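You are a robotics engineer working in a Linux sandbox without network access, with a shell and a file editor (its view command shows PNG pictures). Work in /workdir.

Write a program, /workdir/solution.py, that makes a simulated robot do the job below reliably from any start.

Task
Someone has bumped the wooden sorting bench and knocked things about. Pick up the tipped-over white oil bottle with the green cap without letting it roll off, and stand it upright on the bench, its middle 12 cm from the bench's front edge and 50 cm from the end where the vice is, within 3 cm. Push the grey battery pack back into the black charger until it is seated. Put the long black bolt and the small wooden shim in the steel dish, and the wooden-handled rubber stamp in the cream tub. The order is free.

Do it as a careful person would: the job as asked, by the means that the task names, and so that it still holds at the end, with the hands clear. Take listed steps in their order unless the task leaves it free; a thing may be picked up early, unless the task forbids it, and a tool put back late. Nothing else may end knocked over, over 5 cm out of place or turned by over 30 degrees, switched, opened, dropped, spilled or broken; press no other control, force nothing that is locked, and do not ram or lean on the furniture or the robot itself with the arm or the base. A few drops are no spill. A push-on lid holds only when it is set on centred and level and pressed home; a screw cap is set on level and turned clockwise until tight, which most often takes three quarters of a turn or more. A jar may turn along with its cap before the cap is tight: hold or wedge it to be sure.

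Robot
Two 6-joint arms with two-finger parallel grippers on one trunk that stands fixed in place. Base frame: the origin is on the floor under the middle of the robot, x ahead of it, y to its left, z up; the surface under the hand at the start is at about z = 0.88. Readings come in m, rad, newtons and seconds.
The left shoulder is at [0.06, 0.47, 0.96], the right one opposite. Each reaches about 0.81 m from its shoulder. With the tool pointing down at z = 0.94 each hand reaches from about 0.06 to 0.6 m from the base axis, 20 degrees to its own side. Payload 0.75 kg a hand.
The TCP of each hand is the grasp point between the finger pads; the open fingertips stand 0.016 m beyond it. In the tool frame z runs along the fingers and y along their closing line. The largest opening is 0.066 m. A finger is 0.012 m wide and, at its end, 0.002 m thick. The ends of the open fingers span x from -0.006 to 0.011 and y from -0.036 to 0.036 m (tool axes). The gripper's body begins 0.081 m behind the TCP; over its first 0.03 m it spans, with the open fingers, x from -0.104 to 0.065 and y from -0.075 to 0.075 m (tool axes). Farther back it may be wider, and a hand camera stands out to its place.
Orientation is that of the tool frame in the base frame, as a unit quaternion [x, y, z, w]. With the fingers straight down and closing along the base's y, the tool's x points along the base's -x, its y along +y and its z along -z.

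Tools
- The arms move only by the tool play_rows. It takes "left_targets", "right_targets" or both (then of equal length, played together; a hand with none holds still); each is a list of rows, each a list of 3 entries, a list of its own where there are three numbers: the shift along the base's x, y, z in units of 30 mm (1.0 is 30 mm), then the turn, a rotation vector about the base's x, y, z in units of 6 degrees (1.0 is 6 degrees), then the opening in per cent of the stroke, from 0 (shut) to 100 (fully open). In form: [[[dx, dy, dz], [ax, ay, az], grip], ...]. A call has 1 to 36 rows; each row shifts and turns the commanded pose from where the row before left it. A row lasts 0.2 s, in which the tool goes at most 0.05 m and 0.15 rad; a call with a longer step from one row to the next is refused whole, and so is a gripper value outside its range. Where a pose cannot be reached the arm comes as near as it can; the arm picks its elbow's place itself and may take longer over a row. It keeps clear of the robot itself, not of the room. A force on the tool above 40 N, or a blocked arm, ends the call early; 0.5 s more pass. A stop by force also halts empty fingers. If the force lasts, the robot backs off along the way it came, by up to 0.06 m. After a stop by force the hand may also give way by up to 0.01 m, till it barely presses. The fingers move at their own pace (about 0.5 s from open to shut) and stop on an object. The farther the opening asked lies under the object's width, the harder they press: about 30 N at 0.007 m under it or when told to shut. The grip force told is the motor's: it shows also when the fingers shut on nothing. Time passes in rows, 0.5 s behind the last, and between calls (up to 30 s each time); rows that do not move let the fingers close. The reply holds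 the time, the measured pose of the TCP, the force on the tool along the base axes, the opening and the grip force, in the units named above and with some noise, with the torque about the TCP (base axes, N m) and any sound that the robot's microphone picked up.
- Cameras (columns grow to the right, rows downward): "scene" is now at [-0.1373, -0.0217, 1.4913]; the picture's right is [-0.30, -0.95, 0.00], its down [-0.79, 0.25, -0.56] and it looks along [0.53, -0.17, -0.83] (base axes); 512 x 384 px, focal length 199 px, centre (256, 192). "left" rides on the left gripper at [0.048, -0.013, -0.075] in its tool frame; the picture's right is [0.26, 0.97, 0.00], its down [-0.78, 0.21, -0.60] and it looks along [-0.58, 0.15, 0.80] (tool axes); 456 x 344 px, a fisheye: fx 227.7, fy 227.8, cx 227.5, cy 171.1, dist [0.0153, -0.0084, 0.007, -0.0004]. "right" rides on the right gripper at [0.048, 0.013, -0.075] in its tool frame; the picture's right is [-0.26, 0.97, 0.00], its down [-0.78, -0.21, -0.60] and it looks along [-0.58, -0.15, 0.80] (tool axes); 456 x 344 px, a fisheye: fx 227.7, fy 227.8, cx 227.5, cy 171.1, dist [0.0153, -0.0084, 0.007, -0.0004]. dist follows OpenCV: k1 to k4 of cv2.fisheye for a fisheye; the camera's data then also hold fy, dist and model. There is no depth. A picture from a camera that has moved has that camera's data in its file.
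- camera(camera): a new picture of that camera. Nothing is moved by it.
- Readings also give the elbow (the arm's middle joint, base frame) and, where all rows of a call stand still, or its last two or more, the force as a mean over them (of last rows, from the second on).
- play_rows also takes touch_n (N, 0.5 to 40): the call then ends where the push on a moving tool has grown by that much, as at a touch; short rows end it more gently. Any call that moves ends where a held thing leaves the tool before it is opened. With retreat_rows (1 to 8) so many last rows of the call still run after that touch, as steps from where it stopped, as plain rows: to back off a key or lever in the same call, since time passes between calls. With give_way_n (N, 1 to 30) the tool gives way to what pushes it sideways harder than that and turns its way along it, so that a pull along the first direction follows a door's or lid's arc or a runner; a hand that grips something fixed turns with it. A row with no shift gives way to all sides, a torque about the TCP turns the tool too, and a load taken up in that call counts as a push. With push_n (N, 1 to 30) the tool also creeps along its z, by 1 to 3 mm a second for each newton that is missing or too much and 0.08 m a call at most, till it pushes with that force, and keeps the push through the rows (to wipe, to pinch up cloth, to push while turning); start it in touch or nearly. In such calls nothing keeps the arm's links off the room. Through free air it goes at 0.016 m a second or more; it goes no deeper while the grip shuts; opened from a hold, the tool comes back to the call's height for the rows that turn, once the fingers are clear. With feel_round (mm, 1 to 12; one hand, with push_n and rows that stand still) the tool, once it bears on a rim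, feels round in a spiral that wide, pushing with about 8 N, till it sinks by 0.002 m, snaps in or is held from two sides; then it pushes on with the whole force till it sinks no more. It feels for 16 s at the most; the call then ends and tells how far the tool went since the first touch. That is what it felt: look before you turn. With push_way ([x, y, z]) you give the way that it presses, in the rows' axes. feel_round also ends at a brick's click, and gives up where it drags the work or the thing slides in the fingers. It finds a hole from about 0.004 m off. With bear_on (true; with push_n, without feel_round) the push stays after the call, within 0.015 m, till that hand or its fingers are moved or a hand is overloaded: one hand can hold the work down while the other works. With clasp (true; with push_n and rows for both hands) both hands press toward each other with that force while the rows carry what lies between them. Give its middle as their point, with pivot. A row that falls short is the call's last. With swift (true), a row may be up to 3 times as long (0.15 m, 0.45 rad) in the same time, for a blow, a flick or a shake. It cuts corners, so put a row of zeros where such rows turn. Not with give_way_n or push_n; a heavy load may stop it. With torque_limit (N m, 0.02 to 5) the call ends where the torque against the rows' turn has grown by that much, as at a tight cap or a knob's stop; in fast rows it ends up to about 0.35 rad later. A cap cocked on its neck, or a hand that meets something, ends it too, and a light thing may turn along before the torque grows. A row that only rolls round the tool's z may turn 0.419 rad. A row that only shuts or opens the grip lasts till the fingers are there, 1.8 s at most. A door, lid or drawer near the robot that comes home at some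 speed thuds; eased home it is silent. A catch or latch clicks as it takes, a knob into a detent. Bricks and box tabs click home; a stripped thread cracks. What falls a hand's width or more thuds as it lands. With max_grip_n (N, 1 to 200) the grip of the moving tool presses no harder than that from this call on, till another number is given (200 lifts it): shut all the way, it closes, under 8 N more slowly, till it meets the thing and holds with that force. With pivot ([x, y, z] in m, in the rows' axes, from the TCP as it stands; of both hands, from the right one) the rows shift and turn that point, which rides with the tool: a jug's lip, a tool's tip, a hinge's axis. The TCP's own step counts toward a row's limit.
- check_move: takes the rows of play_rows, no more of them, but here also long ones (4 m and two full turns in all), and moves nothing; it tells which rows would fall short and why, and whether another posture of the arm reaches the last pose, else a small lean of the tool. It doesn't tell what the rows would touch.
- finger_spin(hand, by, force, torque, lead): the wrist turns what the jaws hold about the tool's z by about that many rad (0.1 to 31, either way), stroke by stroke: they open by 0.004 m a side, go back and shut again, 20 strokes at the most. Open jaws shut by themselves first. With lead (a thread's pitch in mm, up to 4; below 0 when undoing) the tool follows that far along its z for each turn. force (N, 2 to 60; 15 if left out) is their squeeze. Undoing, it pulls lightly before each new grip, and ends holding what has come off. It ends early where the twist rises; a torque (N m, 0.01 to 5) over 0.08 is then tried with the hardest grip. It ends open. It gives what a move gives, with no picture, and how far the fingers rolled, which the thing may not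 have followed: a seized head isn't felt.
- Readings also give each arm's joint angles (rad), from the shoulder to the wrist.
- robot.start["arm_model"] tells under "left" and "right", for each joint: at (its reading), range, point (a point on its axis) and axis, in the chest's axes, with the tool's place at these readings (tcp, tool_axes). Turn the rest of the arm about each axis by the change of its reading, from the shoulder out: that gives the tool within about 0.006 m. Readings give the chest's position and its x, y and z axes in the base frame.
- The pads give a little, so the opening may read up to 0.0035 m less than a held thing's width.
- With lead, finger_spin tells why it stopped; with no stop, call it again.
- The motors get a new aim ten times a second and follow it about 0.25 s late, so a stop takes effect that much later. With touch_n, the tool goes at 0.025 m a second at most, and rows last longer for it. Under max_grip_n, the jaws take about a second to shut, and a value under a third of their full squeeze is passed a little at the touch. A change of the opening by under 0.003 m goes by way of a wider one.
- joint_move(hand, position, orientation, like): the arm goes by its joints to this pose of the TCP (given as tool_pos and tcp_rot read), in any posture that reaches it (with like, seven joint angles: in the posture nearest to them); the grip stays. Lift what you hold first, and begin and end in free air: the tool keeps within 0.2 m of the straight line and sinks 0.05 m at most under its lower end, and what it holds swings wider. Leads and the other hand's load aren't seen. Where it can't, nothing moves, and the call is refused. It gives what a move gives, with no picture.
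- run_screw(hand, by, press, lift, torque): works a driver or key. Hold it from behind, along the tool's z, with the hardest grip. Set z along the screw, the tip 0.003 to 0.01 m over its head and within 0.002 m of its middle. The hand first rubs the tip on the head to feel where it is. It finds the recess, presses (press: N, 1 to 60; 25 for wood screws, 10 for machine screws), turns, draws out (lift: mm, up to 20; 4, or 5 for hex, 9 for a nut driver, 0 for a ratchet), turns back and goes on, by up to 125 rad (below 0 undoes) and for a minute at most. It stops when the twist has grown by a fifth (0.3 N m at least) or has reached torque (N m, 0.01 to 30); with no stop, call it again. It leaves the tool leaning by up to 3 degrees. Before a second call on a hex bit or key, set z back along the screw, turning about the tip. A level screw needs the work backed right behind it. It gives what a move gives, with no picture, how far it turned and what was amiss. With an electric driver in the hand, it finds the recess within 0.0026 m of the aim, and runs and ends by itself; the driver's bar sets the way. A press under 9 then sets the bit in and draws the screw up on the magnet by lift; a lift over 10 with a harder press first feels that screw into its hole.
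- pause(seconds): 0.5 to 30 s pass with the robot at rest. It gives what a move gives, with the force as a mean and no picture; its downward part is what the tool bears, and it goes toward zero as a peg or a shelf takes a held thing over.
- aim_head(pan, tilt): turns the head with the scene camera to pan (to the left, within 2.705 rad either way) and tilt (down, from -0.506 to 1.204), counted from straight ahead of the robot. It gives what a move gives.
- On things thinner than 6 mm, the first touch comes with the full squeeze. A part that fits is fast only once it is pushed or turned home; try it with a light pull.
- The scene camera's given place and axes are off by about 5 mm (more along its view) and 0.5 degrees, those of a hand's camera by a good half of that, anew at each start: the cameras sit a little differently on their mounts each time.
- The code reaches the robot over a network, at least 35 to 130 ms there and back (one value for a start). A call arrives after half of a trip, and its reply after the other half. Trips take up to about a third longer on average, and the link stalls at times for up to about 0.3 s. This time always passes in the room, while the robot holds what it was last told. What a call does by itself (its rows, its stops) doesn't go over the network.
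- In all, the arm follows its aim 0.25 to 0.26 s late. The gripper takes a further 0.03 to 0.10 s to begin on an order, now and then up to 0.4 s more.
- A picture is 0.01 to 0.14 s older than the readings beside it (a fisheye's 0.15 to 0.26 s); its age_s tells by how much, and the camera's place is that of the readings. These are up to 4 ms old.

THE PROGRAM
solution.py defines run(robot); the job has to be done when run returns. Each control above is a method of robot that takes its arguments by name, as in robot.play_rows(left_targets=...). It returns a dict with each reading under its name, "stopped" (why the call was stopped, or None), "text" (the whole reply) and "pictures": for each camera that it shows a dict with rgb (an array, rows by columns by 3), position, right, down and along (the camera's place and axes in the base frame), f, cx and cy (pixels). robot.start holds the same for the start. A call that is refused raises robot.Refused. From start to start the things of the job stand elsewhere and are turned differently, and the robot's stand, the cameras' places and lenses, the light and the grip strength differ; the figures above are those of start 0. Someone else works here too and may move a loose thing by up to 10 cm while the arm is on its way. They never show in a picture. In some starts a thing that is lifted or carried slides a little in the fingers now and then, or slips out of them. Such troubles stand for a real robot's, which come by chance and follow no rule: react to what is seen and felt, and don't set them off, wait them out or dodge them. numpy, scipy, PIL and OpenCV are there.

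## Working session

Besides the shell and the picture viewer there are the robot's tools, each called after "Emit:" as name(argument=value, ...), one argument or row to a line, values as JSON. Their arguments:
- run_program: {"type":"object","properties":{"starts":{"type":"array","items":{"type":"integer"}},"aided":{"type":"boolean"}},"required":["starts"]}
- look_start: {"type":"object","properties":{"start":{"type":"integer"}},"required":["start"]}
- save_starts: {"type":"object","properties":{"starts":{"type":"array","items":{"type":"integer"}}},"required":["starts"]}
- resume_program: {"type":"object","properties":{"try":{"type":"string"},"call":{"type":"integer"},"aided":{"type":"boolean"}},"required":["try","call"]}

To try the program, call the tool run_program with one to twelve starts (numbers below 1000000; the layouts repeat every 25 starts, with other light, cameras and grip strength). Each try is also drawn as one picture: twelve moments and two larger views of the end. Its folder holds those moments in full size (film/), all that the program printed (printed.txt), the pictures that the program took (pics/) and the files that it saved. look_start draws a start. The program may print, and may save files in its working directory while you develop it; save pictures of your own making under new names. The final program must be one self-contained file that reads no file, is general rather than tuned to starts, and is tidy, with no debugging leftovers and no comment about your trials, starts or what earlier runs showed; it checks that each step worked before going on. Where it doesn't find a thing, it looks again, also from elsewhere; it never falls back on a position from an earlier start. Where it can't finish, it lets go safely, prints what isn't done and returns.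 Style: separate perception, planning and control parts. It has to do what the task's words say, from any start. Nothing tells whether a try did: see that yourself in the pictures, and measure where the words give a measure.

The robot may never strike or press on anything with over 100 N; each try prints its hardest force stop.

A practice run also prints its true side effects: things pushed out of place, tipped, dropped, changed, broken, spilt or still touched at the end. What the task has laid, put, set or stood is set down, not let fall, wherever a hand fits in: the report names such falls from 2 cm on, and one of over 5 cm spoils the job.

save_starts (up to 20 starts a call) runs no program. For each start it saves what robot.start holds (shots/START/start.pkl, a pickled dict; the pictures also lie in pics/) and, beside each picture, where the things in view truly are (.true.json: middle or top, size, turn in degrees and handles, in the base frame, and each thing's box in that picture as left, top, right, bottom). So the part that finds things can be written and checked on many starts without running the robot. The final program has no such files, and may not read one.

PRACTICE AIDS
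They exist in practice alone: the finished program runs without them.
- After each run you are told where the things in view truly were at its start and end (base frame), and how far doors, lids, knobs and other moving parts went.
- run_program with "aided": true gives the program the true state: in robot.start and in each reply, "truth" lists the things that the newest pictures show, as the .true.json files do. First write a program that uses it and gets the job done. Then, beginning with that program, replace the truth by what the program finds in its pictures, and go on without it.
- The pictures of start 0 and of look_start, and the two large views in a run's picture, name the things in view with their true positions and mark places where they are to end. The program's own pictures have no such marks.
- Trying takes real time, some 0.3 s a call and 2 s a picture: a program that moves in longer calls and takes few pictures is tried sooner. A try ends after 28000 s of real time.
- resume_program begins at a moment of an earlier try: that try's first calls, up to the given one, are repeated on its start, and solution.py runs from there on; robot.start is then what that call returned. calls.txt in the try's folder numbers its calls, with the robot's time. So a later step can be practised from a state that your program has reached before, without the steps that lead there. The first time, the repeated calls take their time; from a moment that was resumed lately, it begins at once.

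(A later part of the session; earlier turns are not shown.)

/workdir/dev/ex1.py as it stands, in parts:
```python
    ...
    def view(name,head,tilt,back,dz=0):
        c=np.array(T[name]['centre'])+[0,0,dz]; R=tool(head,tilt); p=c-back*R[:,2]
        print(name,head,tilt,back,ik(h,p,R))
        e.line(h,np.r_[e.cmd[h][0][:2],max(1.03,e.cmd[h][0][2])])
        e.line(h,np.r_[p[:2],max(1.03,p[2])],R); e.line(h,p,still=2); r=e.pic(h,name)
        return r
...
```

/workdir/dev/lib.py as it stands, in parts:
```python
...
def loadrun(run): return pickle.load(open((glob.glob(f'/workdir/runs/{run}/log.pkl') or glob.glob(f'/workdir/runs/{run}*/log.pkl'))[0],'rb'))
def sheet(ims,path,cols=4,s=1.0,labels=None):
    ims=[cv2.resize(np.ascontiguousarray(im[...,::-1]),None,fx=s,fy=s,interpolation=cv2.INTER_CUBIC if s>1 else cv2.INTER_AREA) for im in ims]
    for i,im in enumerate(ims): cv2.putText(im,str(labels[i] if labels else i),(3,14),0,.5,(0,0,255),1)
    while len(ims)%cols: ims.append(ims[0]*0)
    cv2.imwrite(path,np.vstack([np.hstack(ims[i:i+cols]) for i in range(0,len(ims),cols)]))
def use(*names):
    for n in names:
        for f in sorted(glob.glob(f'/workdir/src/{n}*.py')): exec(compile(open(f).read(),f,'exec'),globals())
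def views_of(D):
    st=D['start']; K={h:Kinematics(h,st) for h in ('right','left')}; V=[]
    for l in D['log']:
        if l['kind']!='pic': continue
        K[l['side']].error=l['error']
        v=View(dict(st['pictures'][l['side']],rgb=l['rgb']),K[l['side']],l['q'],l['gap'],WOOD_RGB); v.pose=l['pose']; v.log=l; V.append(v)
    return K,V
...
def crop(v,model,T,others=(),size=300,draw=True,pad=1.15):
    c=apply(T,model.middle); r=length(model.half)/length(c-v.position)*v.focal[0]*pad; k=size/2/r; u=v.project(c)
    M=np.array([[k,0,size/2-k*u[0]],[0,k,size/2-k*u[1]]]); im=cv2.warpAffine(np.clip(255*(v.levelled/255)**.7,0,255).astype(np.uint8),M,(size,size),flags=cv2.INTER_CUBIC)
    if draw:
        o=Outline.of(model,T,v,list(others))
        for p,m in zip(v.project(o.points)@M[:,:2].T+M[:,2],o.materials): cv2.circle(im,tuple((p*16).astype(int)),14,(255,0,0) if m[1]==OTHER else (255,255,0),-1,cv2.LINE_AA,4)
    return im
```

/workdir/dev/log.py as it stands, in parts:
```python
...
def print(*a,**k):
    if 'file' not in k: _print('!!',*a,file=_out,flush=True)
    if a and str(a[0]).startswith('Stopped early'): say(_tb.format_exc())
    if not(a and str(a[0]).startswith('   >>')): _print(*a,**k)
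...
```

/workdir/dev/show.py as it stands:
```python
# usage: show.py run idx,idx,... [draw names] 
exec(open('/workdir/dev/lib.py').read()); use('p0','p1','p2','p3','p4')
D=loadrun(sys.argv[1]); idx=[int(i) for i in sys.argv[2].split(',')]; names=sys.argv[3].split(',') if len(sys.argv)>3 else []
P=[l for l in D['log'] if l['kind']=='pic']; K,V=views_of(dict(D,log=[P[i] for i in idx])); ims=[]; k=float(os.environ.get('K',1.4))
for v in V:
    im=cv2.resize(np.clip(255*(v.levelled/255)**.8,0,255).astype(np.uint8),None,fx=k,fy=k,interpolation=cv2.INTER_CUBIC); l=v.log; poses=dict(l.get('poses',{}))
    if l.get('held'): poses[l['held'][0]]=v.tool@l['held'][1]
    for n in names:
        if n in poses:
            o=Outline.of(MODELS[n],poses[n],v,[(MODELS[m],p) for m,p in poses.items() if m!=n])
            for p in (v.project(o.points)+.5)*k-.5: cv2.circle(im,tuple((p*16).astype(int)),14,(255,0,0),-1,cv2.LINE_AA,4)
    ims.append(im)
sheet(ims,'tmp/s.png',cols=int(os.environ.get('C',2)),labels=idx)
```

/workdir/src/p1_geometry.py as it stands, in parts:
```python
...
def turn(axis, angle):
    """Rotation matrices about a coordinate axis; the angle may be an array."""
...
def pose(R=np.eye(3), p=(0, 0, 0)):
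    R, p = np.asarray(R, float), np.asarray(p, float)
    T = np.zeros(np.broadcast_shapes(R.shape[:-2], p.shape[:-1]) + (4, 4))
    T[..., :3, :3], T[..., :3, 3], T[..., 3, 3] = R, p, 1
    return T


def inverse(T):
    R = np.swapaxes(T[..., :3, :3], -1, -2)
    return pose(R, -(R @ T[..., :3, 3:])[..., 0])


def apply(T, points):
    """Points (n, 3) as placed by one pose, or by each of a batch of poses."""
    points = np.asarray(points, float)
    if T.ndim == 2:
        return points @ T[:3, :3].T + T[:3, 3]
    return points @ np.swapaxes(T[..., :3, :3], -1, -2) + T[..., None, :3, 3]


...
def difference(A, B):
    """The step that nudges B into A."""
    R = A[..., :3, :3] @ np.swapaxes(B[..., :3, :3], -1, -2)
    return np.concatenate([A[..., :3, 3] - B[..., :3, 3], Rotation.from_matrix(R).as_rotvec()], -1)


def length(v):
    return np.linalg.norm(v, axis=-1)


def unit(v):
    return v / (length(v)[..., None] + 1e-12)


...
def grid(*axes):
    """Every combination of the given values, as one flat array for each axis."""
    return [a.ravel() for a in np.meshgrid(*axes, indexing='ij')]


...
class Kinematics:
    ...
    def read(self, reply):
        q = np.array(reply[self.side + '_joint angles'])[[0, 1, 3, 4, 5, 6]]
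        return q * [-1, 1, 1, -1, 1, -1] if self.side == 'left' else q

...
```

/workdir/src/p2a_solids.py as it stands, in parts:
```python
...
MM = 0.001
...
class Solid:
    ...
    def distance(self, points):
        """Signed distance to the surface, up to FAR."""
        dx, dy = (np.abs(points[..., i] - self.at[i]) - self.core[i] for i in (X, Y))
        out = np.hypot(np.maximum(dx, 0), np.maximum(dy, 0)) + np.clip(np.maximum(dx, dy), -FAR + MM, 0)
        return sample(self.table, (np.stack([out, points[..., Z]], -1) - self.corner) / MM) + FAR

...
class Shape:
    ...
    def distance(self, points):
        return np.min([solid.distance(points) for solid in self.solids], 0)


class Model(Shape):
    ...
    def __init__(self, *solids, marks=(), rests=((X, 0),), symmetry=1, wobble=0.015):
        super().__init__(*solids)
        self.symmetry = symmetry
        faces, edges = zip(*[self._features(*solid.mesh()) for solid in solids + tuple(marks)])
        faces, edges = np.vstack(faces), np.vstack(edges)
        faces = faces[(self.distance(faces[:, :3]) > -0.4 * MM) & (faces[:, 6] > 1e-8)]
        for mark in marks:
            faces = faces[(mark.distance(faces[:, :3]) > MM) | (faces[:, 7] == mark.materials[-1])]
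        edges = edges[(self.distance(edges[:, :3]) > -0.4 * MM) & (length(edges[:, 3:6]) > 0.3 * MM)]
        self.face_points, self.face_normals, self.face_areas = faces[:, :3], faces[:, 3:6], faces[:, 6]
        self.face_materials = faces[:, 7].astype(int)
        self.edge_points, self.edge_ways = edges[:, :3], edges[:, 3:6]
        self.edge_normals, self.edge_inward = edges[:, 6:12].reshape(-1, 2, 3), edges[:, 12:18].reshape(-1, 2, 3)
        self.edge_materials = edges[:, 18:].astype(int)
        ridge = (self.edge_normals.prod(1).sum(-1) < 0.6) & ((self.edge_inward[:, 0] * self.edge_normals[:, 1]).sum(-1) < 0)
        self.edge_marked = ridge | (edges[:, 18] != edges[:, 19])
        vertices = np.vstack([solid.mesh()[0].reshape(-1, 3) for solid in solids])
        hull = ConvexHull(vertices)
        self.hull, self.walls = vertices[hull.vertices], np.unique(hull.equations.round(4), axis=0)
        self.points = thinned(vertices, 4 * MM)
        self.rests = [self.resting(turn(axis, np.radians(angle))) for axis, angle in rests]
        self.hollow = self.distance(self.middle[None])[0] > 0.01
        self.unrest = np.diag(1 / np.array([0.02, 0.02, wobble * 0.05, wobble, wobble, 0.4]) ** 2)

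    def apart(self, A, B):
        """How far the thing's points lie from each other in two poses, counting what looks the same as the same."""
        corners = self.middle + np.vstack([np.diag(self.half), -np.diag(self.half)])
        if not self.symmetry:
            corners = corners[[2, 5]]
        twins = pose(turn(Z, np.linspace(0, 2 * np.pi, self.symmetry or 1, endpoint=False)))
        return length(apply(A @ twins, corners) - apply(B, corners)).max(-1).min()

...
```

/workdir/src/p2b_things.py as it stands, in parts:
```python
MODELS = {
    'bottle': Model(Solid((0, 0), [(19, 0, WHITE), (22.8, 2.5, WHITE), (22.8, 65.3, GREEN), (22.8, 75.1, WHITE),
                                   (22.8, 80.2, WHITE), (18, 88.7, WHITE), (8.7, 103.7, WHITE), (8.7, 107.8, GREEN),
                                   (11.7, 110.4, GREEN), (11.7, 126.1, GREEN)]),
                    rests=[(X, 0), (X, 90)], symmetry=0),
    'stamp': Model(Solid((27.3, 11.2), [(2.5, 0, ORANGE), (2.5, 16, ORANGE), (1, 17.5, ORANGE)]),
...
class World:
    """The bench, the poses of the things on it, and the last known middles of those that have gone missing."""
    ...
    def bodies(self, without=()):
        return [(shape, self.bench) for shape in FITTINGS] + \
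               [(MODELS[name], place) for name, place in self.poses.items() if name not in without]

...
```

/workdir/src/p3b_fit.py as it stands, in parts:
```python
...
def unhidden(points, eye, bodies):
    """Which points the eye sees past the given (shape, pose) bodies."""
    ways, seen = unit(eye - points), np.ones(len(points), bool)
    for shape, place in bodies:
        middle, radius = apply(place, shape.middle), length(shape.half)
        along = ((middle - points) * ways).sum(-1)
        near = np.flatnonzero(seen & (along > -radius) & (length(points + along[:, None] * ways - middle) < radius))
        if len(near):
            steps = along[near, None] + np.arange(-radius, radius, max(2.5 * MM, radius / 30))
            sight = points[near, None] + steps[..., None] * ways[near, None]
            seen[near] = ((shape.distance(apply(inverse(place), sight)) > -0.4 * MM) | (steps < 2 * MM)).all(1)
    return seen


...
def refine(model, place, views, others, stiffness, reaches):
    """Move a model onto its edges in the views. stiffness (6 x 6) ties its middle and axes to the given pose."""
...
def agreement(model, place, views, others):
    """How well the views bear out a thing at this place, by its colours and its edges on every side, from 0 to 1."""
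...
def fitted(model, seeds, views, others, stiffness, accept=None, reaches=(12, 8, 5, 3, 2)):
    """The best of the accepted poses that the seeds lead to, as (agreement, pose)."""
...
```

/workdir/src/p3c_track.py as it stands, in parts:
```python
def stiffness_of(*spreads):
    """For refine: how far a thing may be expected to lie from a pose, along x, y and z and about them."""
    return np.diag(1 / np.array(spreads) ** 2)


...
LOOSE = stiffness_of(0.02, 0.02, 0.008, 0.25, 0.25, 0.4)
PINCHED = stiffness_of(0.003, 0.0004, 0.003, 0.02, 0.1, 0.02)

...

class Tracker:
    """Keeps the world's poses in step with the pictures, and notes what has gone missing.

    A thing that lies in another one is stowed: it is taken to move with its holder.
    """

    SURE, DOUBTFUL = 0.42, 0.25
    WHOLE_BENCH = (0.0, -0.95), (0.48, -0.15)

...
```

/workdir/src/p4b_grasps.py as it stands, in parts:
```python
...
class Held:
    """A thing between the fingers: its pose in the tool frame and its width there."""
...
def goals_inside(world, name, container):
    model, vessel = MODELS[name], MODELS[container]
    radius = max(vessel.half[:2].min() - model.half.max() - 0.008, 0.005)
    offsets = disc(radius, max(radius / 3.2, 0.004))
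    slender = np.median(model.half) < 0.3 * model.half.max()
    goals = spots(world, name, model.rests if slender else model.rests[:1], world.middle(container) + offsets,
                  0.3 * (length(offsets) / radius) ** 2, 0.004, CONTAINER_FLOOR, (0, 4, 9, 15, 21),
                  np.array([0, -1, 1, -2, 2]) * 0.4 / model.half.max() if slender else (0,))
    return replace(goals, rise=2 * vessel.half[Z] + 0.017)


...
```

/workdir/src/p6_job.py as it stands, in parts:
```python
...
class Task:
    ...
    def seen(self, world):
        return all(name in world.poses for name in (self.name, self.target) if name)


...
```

View /workdir/tmp/s1.png

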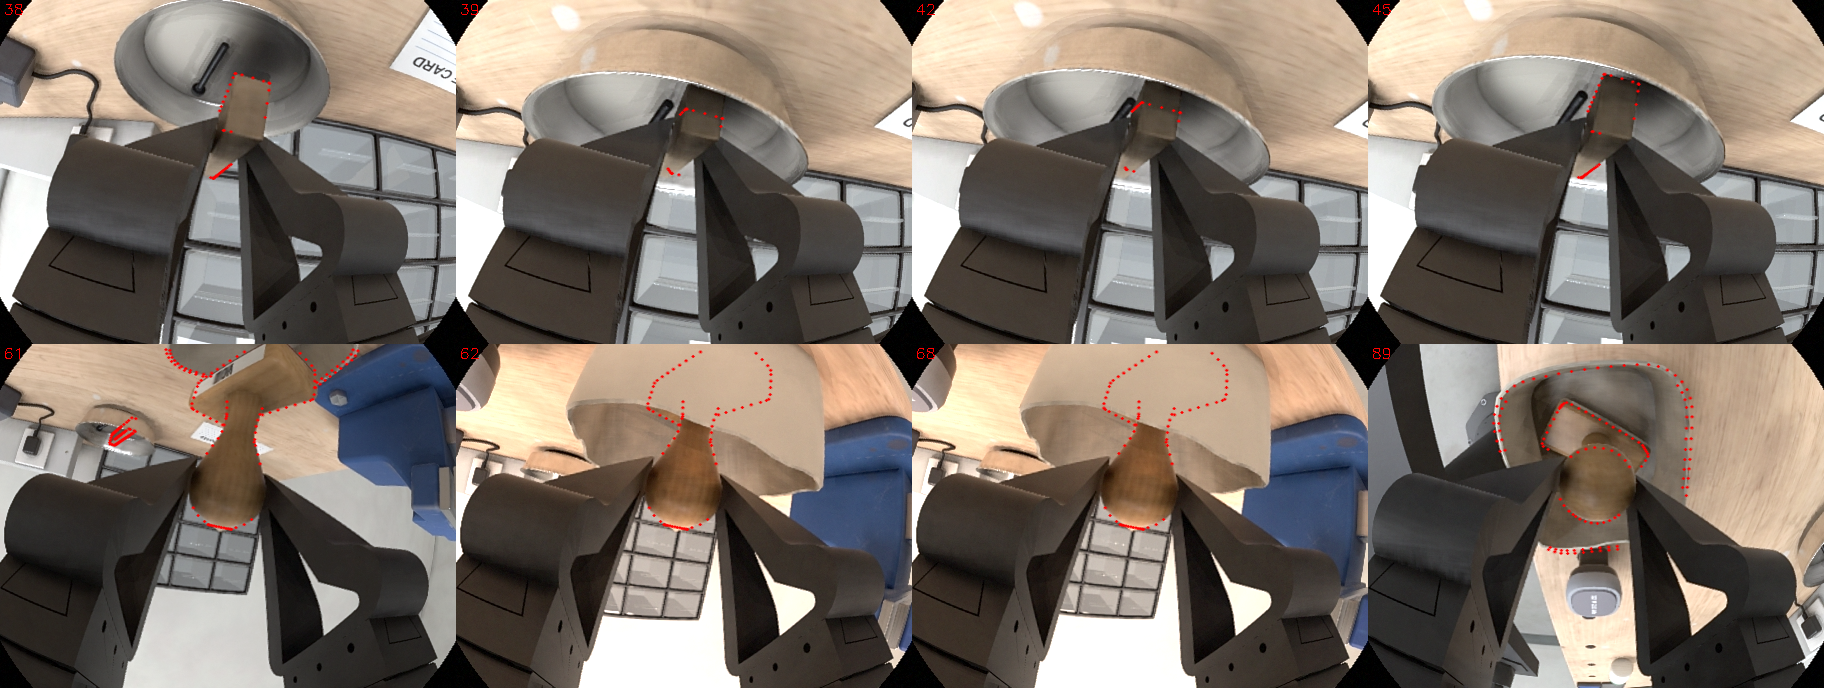

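View /workdir/tmp/s.png

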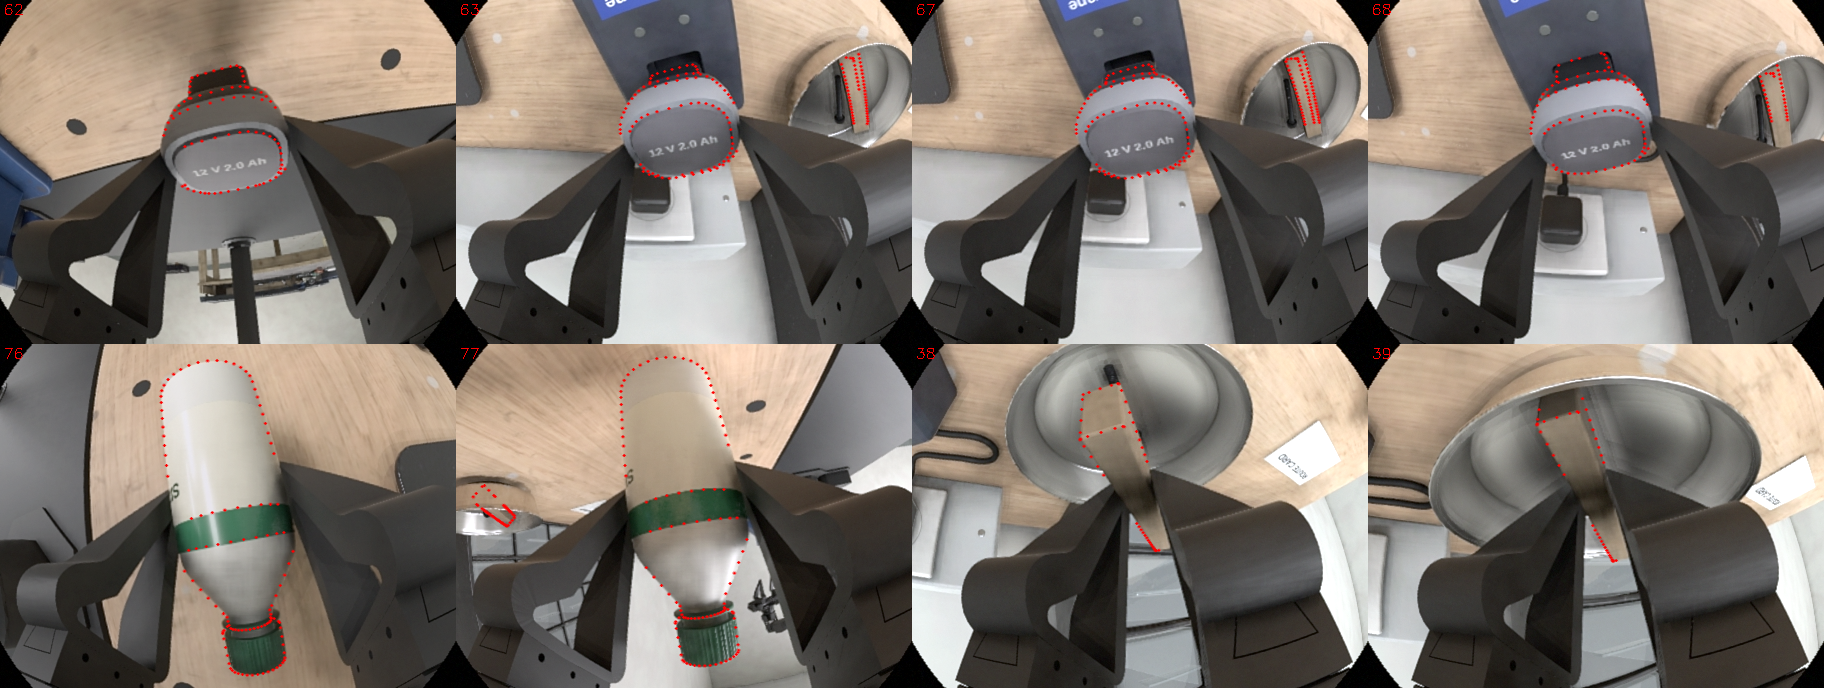

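```bash
cd /workdir; K=1.0 C=4 python3 dev/show.py 014_start13 52,53,54,55,26,42,43,44 stamp,tub,shim,bolt; grep -n -A14 "plan stamp" runs/014_start13/trace.txt | tail -22 | cut -c1-150
```

```text
72-   look #48 corr [ 0.4 -0.   0.5  0.8 -0.2  1.6]
73-   confirm tub 1.2 mm score 0.53
74-[121 t=266] inspect stamp right
75-   look #49 corr [ 0.3 -0.4  0.1 -1.3 -1.1 -0.2]
76-   look #50 corr [-0.   0.9  0.3 -0.9  0.1  0.5]
77-   confirm stamp 2.0 mm score 0.70
78-[125 t=274] plan
79:   plan stamp right  cost 2.6 tilt 55 55 q2 1.37 0.78 open 53
80-[125 t=274] pick right
81-   look #51 corr [-0.6  0.3  0.8 -0.1  0.3  0.6] stamp unchanged
82-   look #52 corr [-1.1  0.4  0.6  0.1  0.1  0.9] stamp unchanged
83-   held stamp score 0.57 ('SLID', [4.0, 0.4, 4.2, -9.3, 10.4, 11.8]) gap 30.0
84-   look #53 corr [-0.8  0.9  0.5 -1.   1.6  0.6]
85-[134 t=290] carry tub right
86-   held stamp score 0.33  gap 29.6
87-   look #54 corr [ 0.3  0.   0.8  1.4 -3.   0.2] tub unchanged
88-   held stamp score 0.20  gap 29.3
89-   look #55 corr [-0. -0.  0.  0. -0. -0.]
90-[143 t=309] release right
91-[145 t=313] inspect stamp right
92-   look #56 corr [ 0.7  0.7  0.7  1.  -1.3 -0. ]
93-   look #57 corr [ 0.2 -0.3  0.7  3.4  1.1 -1.5] tub 9.5 (0.42) stamp 8.9 (0.54)
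```

View /workdir/tmp/s.png

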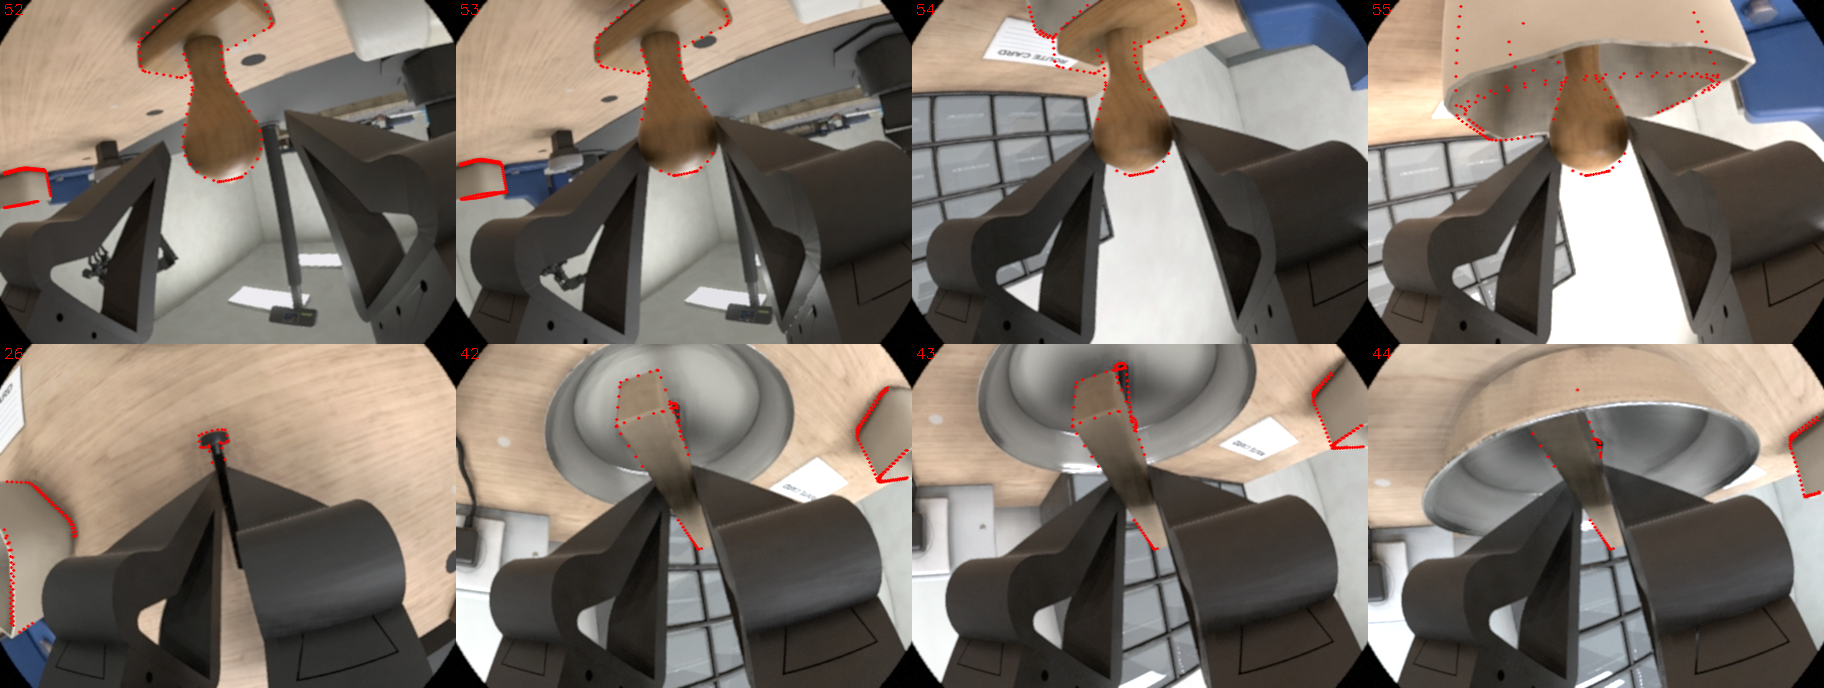

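```bash
cd /workdir; for s in 1 3 11; do echo == $s; grep -B7 -m1 "not where it was" runs/014_start$s/trace.txt | cut -c1-140;  grep -A14 -m1 "not where it was" runs/014_start$s/trace.txt | grep -v "look #" | cut -c1-140; done
```

```text
== 1
   look #42 corr [-0.2  0.1 -0.5 -0.3 -0.8  1.6]
   confirm shim 21.1 mm score 0.45
[114 t=264] plan
   plan stamp right  cost 2.3 tilt 55 55 q2 1.88 0.79 open 53
[114 t=264] inspect tub right
   look #43 corr [-0.3 -0.5 -0.6 -1.2 -0.4 -0.6] LOST tub
   look #44 corr [ 0.5 -0.8  0.1  0.3 -2.7 -1.7]
!! Starting the step afresh: the tub is not where it was.
!! Starting the step afresh: the tub is not where it was.
[118 t=273] free_hands
   search 4 False {'tub': ([0.466, 0.17, 0.909], 0.61)}
[127 t=298] plan
   plan stamp right RELAY cost 0.5 tilt 10 10 q2 1.81 0.98 open 53
[128 t=310] inspect stamp right
   confirm stamp 1.3 mm score 0.70
[132 t=320] plan
   plan stamp right RELAY cost 0.5 tilt 10 10 q2 1.81 0.98 open 53
== 3
   look #47 corr [ 0.4  0.9  0.5  2.2 -0.7  0.9]
   confirm shim 17.4 mm score 0.60
[124 t=269] plan
   plan stamp left  cost 1.3 tilt 50 50 q2 0.92 1.96 open 53
[124 t=269] inspect tub left
   look #48 corr [-0.1  0.5 -0.   0.3  0.7 -0.5] LOST tub
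   look #49 corr [-0.1  0.2 -0.2 -0.7  2.8  1.7]
!! Starting the step afresh: the tub is not where it was.
!! Starting the step afresh: the tub is not where it was.
[128 t=277] free_hands
   search 4 False {'tub': ([0.395, 0.245, 0.909], 0.48)}
[136 t=294] plan
   plan stamp left  cost 1.2 tilt 50 50 q2 0.92 2.13 open 53
[136 t=294] inspect tub left
   confirm tub 1.1 mm score 0.70
[140 t=304] inspect stamp left
== 11
   held shim score 0.15  gap 10.9
   look #39 corr [-0. -0. -0. -0.  0. -0.]
[104 t=227] release right
[106 t=231] inspect shim right
   look #40 corr [-0.   0.5  0.5  1.9 -0.9 -0.8]
   look #41 corr [-0.3  0.1  0.1 -0.8 -2.1  0.5]
   confirm shim LOST
!! Starting the step afresh: the shim is not where it was.
!! Starting the step afresh: the shim is not where it was.
[111 t=239] free_hands
   search 4 False {'shim': None}
```

```bash
cd /workdir; python3 - <<'E'
p='src/p3c_track.py'; s=open(p).read()
a=s.index('PINCHED ='); b=s.index('class Tracker')
s=s[:a]+'''SLIDING = stiffness_of(0.004, 0.0004, 0.004, 0.005, 0.008, 0.005)
SWINGING = stiffness_of(0.003, 0.0004, 0.003, 0.02, 0.1, 0.02)


def fit_held(held, view, others):
    """A held thing as a picture shows it if it has clearly slid or swung between the pads; otherwise as it was."""
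    model, tool = MODELS[held.name], view.tool
    axes, known = np.kron(np.eye(2), tool[:3, :3]), tool @ held.place

    def fit(moves, stiffness):
        return fitted(model, tool @ moves @ held.place, [view], others, axes @ stiffness @ axes.T, reaches=(5, 3, 2, 1.5))

    down = unit(-tool[Z, :3] * [1, 0, 1])
    score, place = fit(pose(p=np.outer([0, 0.005, 0.01, 0.016], down)), SLIDING)
    if 0 < score < 0.6:
        swings, slides = grid([-0.25, 0, 0.25], [0, 0.008])
        rival = fit(pose(turn(Y, swings), np.outer(slides, down)), SWINGING)
        if rival[0] > max(score + 0.15, 0.5):
            score, place = rival
    clear = score > max(agreement(model, known, [view], others) + 0.04, 0.33)
    return replace(held, place=inverse(tool) @ place) if clear and model.apart(place, known) > 2.5 * MM else held


'''+s[b:]
open(p,'w').write(s)
E
cat > dev/t_held.py <<'E'
exec(open('/workdir/dev/lib.py').read()); use('p0','p1','p2','p3','p4')
NAMES=dict(bolt='roller bolt',shim='wooden shim',stamp='rubber stamp',battery='spare battery pack',bottle='silicone oil bottle')
for run in sys.argv[1:]:
    D=loadrun(run); P=[l for l in D['log'] if l['kind']=='pic']; idx=[i for i,l in enumerate(P) if l['held0'] and l['gap']<0.06]
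    K,V=views_of(dict(D,log=[P[i] for i in idx])); held=None; last=-9; out=''
    for i,v in zip(idx,V):
        l=v.log
        if i!=last+1 or held.name!=l['held0'][0]: held=Held(*l['held0']); out+='\n  %s:'%held.name
        last=i; W=World(D['bench']); W.poses=l['poses']; new=fit_held(held,v,W.bodies()); m=MODELS[held.name]
        t=[t for t in l['truth'] or [] if t['name']==NAMES[held.name]]
        e=(apply(inverse(v.tool),np.array(t[0]['centre']))-apply(new.place,m.middle))*1e3 if t else np.full(3,np.nan)
        out+=' #%d %.2f e(%.0f,%.0f)'%(i,agreement(m,v.tool@new.place,[v],W.bodies()),e[0],e[2])
        if new is not held: d=difference(new.place@pose(p=m.middle),held.place@pose(p=m.middle))*1e3; out+='*[%.0f %.0f %.0f]'%(d[0],d[2],d[4])
        held=new
    print(run,out[:900],flush=True)
E
(python3 dev/t_held.py 014_start0 014_start1 014_start2 014_start13 > tmp/a.txt & python3 dev/t_held.py 014_start3 014_start5 014_start7 014_start11 > tmp/b.txt; wait); cat tmp/a.txt tmp/b.txt
```

```text
014_start0 
  bolt: #26 0.89 e(-3,-1)*[0 3 0] #27 0.68 e(-1,-2) #28 0.49 e(-2,-3)
  shim: #37 0.63 e(-2,0) #38 0.69 e(-1,0) #39 0.53 e(-1,0)*[-1 -1 -110] #40 0.70 e(-0,2) #41 0.47 e(-1,-1)
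  stamp: #50 0.00 e(2,-3) #51 0.57 e(-1,1) #52 0.69 e(-1,-2)*[-1 2 1]
  battery: #62 0.54 e(5,-0) #63 0.51 e(-6,5)*[6 5 1] #64 0.37 e(-6,6) #65 0.58 e(-2,-1)*[-4 5 -117] #66 0.52 e(-2,-1) #67 0.56 e(-1,-1) #68 0.47 e(1,-3) #69 0.60 e(-4,3)*[5 -5 194]
  bottle: #76 0.64 e(-0,1) #77 0.40 e(2,-2)*[2 7 -1] #78 0.48 e(2,-2)
014_start1 
  bolt: #26 0.86 e(0,-1) #27 0.71 e(1,1) #28 0.76 e(2,-0)
  shim: #37 0.75 e(0,-0) #38 0.55 e(1,3) #39 0.48 e(1,3) #40 0.19 e(-1,2)
  stamp: #53 0.64 e(1,-2) #54 0.58 e(1,-2) #55 0.59 e(2,-3)
  stamp: #62 0.47 e(1,-0) #63 0.72 e(2,-3)*[0 3 2] #64 0.72 e(2,-3)
  battery: #74 0.55 e(0,-0) #75 0.62 e(-1,-1)*[1 3 -1] #76 0.62 e(-1,-1)
  bottle: #83 0.65 e(0,1) #84 0.58 e(-1,2) #85 0.57 e(-1,2)
014_start2 
  bolt: #26 0.82 e(1,1) #27 0.78 e(-0,1) #28 0.66 e(0,0)
  shim: #37 0.71 e(-1,-1) #38 0.57 e(-1,0) #39 0.19 e(-0,0)
  stamp: #48 0.00 e(-0,-1) #49 0.67 e(-1,0) #50 0.69 e(-1,0)
  battery: #60 0.61 e(-2,-1) #61 0.54 e(-1,-1) #62 0.62 e(-1,-1) #63 0.51 e(-1,-1)
  bottle: #70 0.68 e(1,0) #71 0.24 e(2,1) #72 0.35 e(2,1)
014_start13 
  bolt: #26 0.85 e(-0,-0) #27 0.75 e(3,3) #28 0.82 e(5,1)*[-2 3 -0]
  shim: #37 0.67 e(-1,-0) #38 0.49 e(-4,3) #39 0.16 e(-5,2) #40 0.62 e(-2,1)*[-1 -0 -84] #41 0.52 e(-4,1) #42 0.66 e(-5,2) #43 0.58 e(-3,3) #44 0.08 e(-4,4)
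  stamp: #53 0.00 e(4,2) #54 0.33 e(-2,-0)*[4 7 -0] #55 0.56 e(-1,-1)
  battery: #65 0.78 e(5,-0) #66 0.57 e(8,-1) #67 0.62 e(8,-0)
  bottle: #74 0.62 e(4,5) #75 0.60 e(-3,4) #76 0.49 e(-2,4)
014_start3 
  bolt: #26 0.85 e(-2,-2) #27 0.65 e(-3,-4) #28 0.71 e(-1,-4)
  shim: #37 0.84 e(1,-2) #38 0.72 e(3,-3) #39 0.30 e(3,-3) #40 0.80 e(2,-3) #41 0.76 e(3,-3) #42 0.36 e(1,-5) #43 0.85 e(-0,-3) #44 0.85 e(3,-3) #45 0.30 e(2,-3)
  stamp: #60 0.60 e(1,-3) #61 0.55 e(0,-2) #62 0.28 e(-0,-2) #63 0.59 e(-0,-1) #64 0.53 e(-1,1) #65 0.59 e(3,0) #66 0.59 e(1,-3)*[0 3 0] #67 0.56 e(0,-4) #68 0.23 e(-0,-4) #69 0.55 e(-1,-3) #70 0.57 e(2,-5) #71 0.57 e(4,-4) #72 0.57 e(-1,-3) #73 0.58 e(0,-4) #74 0.26 e(-1,-5) #75 0.58 e(3,-2) #76 0.57 e(5,-4) #77 0.59 e(3,-5) #78 0.53 e(1,-2) #79 0.56 e(2,-6) #80 0.55 e(2,-6)
  stamp: #87 0.61 e(5,-1) #88 0.58 e(5,-0) #89 0.53 e(4,-0)
  battery: #96 0.67 e(3,1) #97 0.61 e(-3,-3) #98 0.62 e(-3,-3)
  battery: #106 0.75 e(3,2) #107 0.76 e(2,2) #108 0.73 e(2,2)
  bottle: #113 0.61 e(3,3) #114 0.55 e(-0,1) #115 0.52 e(1,1)
014_start5 
  bolt: #24 0.82 e(-0,-1) #25 0.79 e(-0,-1) #26 0.83 e(-1,-1)
  shim: #35 0.56 e(0,-2) #36 0.71 e(1,-1) #37 0.06 e(0,-2)
  stamp: #44 0.57 e(1,-1) #45 0.60 e(1,-1) #46 0.60 e(1,-2)
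  stamp: #53 0.74 e(-0,-2) #54 0.59 e(1,-1) #55 0.50 e(-1,-1)
  battery: #65 0.72 e(1,0) #66 0.67 e(0,-1) #67 0.67 e(0,0)
  bottle: #74 0.64 e(1,1) #75 0.58 e(0,0) #76 0.57 e(0,1)
014_start7 
  bolt: #26 0.85 e(-0,-8)*[-1 10 0] #27 0.95 e(5,-13)*[-1 5 0] #28 0.93 e(6,-19)*[-1 7 0]
  shim: #37 0.59 e(1,-0) #38 0.64 e(4,4) #39 0.66 e(3,4) #40 0.65 e(3,-2)*[0 3 -1] #41 0.64 e(4,-2) #42 0.55 e(3,-3)
  stamp: #51 0.55 e(3,0) #52 0.57 e(2,4)*[1 -2 -1] #53 0.39 e(3,4)
  battery: #63 0.59 e(-3,-0) #64 0.51 e(-2,-1) #65 0.55 e(-2,0)
  bottle: #72 0.68 e(3,3) #73 0.00 e(5,5) #74 0.00 e(5,6)
014_start11 
  bolt: #26 0.80 e(1,1) #27 0.67 e(1,-1) #28 0.45 e(1,-1)
  shim: #37 0.58 e(-0,-2) #38 0.33 e(1,-1) #39 0.15 e(-0,-2)
  stamp: #72 0.61 e(-2,-1) #73 0.62 e(1,1) #74 0.68 e(3,-1)
  battery: #84 0.67 e(2,-1) #85 0.49 e(-0,-3) #86 0.51 e(-2,-3)
  bottle: #93 0.65 e(-0,1) #94 0.59 e(-0,2) #95 0.56 e(-0,2)
```

```bash
cd /workdir; python3 - <<'E'
p='src/p3b_fit.py'; s=open(p).read()
s=s.replace('''    ways, seen = unit(eye - points), np.ones(len(points), bool)
''','''    ways, far, seen = unit(eye - points), length(eye - points), np.ones(len(points), bool)
''').replace('''        along = ((middle - points) * ways).sum(-1)
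        near = np.flatnonzero(seen & (along > -radius) & (length(points + along[:, None] * ways - middle) < radius))
''','''        along = ((middle - points) * ways).sum(-1)
        near = np.flatnonzero(seen & (length(points + np.clip(along, 0, far)[:, None] * ways - middle) < radius))
''').replace('''            seen[near] = ((shape.distance(apply(inverse(place), sight)) > -0.4 * MM) | (steps < 2 * MM)).all(1)
''','''            between = (steps > 2 * MM) & (steps < far[near, None])
            seen[near] = ~(between & (shape.distance(apply(inverse(place), sight)) < -0.4 * MM)).any(1)
''')
open(p,'w').write(s)
p='src/p3c_track.py'; s=open(p).read()
a=s.index('SLIDING ='); b=s.index('class Tracker')
s=s[:a]+'''STEADY = stiffness_of(0.0005, 0.0004, 0.0005, 0.005, 0.005, 0.005)
SLIDING = stiffness_of(0.003, 0.0004, 0.003, 0.005, 0.005, 0.005)
SWINGING = stiffness_of(0.002, 0.0004, 0.002, 0.005, 0.1, 0.005)


def fit_held(held, view, others):
    """A held thing as a picture shows it if it has clearly slid or swung between the pads; otherwise as it was."""
    model, tool = MODELS[held.name], view.tool
    axes, down = np.kron(np.eye(2), tool[:3, :3]), unit(-tool[Z, :3] * [1, 0, 1])
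    guesses = [(0, 0, STEADY)] + [(slide, 0, SLIDING) for slide in (0, 0.005, 0.01, 0.016)]
    guesses += [(slide, swing, SWINGING) for slide in (0, 0.008) for swing in (-0.25, 0, 0.25)]
    found = []
    for slide, swing, stiffness in guesses:
        seed = tool @ pose(turn(Y, swing), slide * down) @ held.place
        score, place = fitted(model, [seed], [view], others, axes @ stiffness @ axes.T, reaches=(5, 3, 2, 1.5))
        if place is not None:
            move = difference(inverse(tool) @ place @ inverse(held.place), np.eye(4))
            doubt = 6 * length(move[:3]) + (0.3 if model.slender else 1.0) * length(move[3:])
            found.append((score - doubt - 0.03 * (stiffness is not STEADY), score, place))
    _, score, place = max(found, key=lambda fit: fit[0], default=(0, 0, None))
    if score > 0.35 and model.apart(place, tool @ held.place) > 2.5 * MM:
        return replace(held, place=inverse(tool) @ place)
    return held


'''+s[b:]
open(p,'w').write(s)
p='src/p2a_solids.py'; s=open(p).read()
s=s.replace("        self.unrest =","        self.slender = np.median(self.half) < 0.3 * self.half.max()\n        self.unrest =")
open(p,'w').write(s)
p='src/p4b_grasps.py'; s=open(p).read()
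s=s.replace("    slender = np.median(model.half) < 0.3 * model.half.max()\n","").replace("if slender else","if model.slender else")
open(p,'w').write(s)
E
(python3 dev/t_held.py 014_start0 014_start1 014_start2 014_start13 > tmp/a.txt & python3 dev/t_held.py 014_start3 014_start5 014_start7 014_start11 > tmp/b.txt; wait); cat tmp/a.txt tmp/b.txt | grep -E '\*|start| 0\.[0-3]' | cut -c1-260
```

```text
014_start0 
  shim: #37 0.63 e(-2,0) #38 0.69 e(-1,0) #39 0.54 e(-1,-0)*[-1 -1 -112] #40 0.73 e(-0,1) #41 0.47 e(-1,-1)
  battery: #62 0.61 e(5,-0) #63 0.50 e(-6,5)*[6 5 0] #64 0.38 e(-6,6) #65 0.60 e(-2,-1)*[-4 5 -118] #66 0.54 e(-2,-1) #67 0.55 e(-1,-0) #68 0.46 e(1,-3) #69 0.41 e(1,-2)
  bottle: #76 0.64 e(-0,1) #77 0.52 e(1,1)*[3 4 -36] #78 0.54 e(1,1)
014_start1 
  shim: #37 0.75 e(0,-0) #38 0.55 e(1,3) #39 0.48 e(1,3) #40 0.19 e(-1,2)
  stamp: #62 0.47 e(1,-0) #63 0.73 e(1,-2)*[0 3 8] #64 0.73 e(2,-2)
  battery: #74 0.55 e(0,-0) #75 0.62 e(-1,-1)*[1 3 -0] #76 0.63 e(-1,-1)
014_start2 
  shim: #37 0.71 e(-1,-1) #38 0.57 e(-1,0) #39 0.19 e(-0,0)
  bottle: #70 0.68 e(1,0) #71 0.32 e(2,1) #72 0.45 e(2,1)
014_start13 
  shim: #37 0.67 e(-1,-0) #38 0.49 e(-4,3) #39 0.16 e(-5,2) #40 0.63 e(-2,2)*[-1 -1 -105] #41 0.52 e(-3,2) #42 0.71 e(-5,3) #43 0.60 e(-2,3) #44 0.10 e(-4,4)
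  stamp: #53 0.55 e(-0,-4)*[5 6 3] #54 0.33 e(-2,1) #55 0.49 e(-1,-0)
014_start3 
  shim: #37 0.84 e(1,-2) #38 0.72 e(3,-3) #39 0.30 e(3,-3) #40 0.80 e(2,-3) #41 0.76 e(3,-3) #42 0.36 e(1,-5) #43 0.85 e(-0,-3) #44 0.85 e(3,-3) #45 0.30 e(2,-3)
  stamp: #60 0.60 e(1,-3) #61 0.55 e(0,-2) #62 0.28 e(-0,-2) #63 0.59 e(-0,-1) #64 0.53 e(-1,1) #65 0.59 e(3,0) #66 0.54 e(1,-0) #67 0.53 e(0,-1) #68 0.26 e(-0,-1) #69 0.55 e(-1,-0) #70 0.54 e(2,-2) #71 0.53 e(4,-1) #72 0.56 e(-1,0) #73 0.52 e(0,-2) #74 0.29 e
014_start5 
  shim: #35 0.56 e(0,-2) #36 0.71 e(1,-1) #37 0.05 e(0,-2)
  stamp: #53 0.74 e(-0,-2) #54 0.59 e(1,-1) #55 0.56 e(0,-4)*[-1 2 0]
014_start7 
  bolt: #26 0.76 e(-1,2) #27 0.90 e(4,-5)*[-1 7 11] #28 0.64 e(4,-5)
  shim: #37 0.59 e(1,-0) #38 0.68 e(3,1)*[0 2 57] #39 0.74 e(2,2) #40 0.56 e(3,1)*[-0 -2 -129] #41 0.68 e(4,1) #42 0.52 e(3,0)
  bottle: #72 0.74 e(3,2)*[-1 1 18] #73 0.51 e(1,0)*[4 4 -35] #74 0.44 e(1,1)
014_start11 
  bolt: #26 0.80 e(1,1) #27 0.67 e(1,-1) #28 0.55 e(-0,1)*[1 -1 -176]
  shim: #37 0.58 e(-0,-2) #38 0.33 e(1,-1) #39 0.15 e(-0,-2)
```

```bash
cd /workdir; cat > dev/crops.py <<'E'
# usage: crops.py name run:idx ...
exec(open('/workdir/dev/lib.py').read()); use('p0','p1','p2','p3','p4')
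if os.environ.get('M'): exec(open(os.environ['M']).read())
name=sys.argv[1]; m=MODELS[name]; ims=[]; ims2=[]; labs=[]
for a in sys.argv[2:]:
    run,idx=a.split(':'); D=loadrun(run.replace('_','_start')); P=[l for l in D['log'] if l['kind']=='pic']; idx=[int(i) for i in idx.split(',')]
    K,V=views_of(dict(D,log=[P[i] for i in idx]))
    for i,v in zip(idx,V):
        l=v.log; T=v.tool@l['held'][1] if l.get('held') and l['held'][0]==name else l['poses'][name]
        oth=[(MODELS[n],p) for n,p in l['poses'].items() if n!=name]
        T=refine(m,T,[v],oth,stiffness_of(.003,.003,.003,.02,.02,.05),np.array([4,3,2,1.5])*MM)
        ims.append(crop(v,m,T,oth,size=360,draw=False,pad=.9)); ims2.append(crop(v,m,T,oth,size=360,pad=.9)); labs.append('%s:%d %.2f'%(run,i,agreement(m,T,[v],oth)))
sheet(ims+ims2,'tmp/s.png',cols=len(ims),labels=labs*2)
E
python3 dev/crops.py battery 014_0:61,62,69 014_3:106 014_2:57
```

```text
(no output)
```

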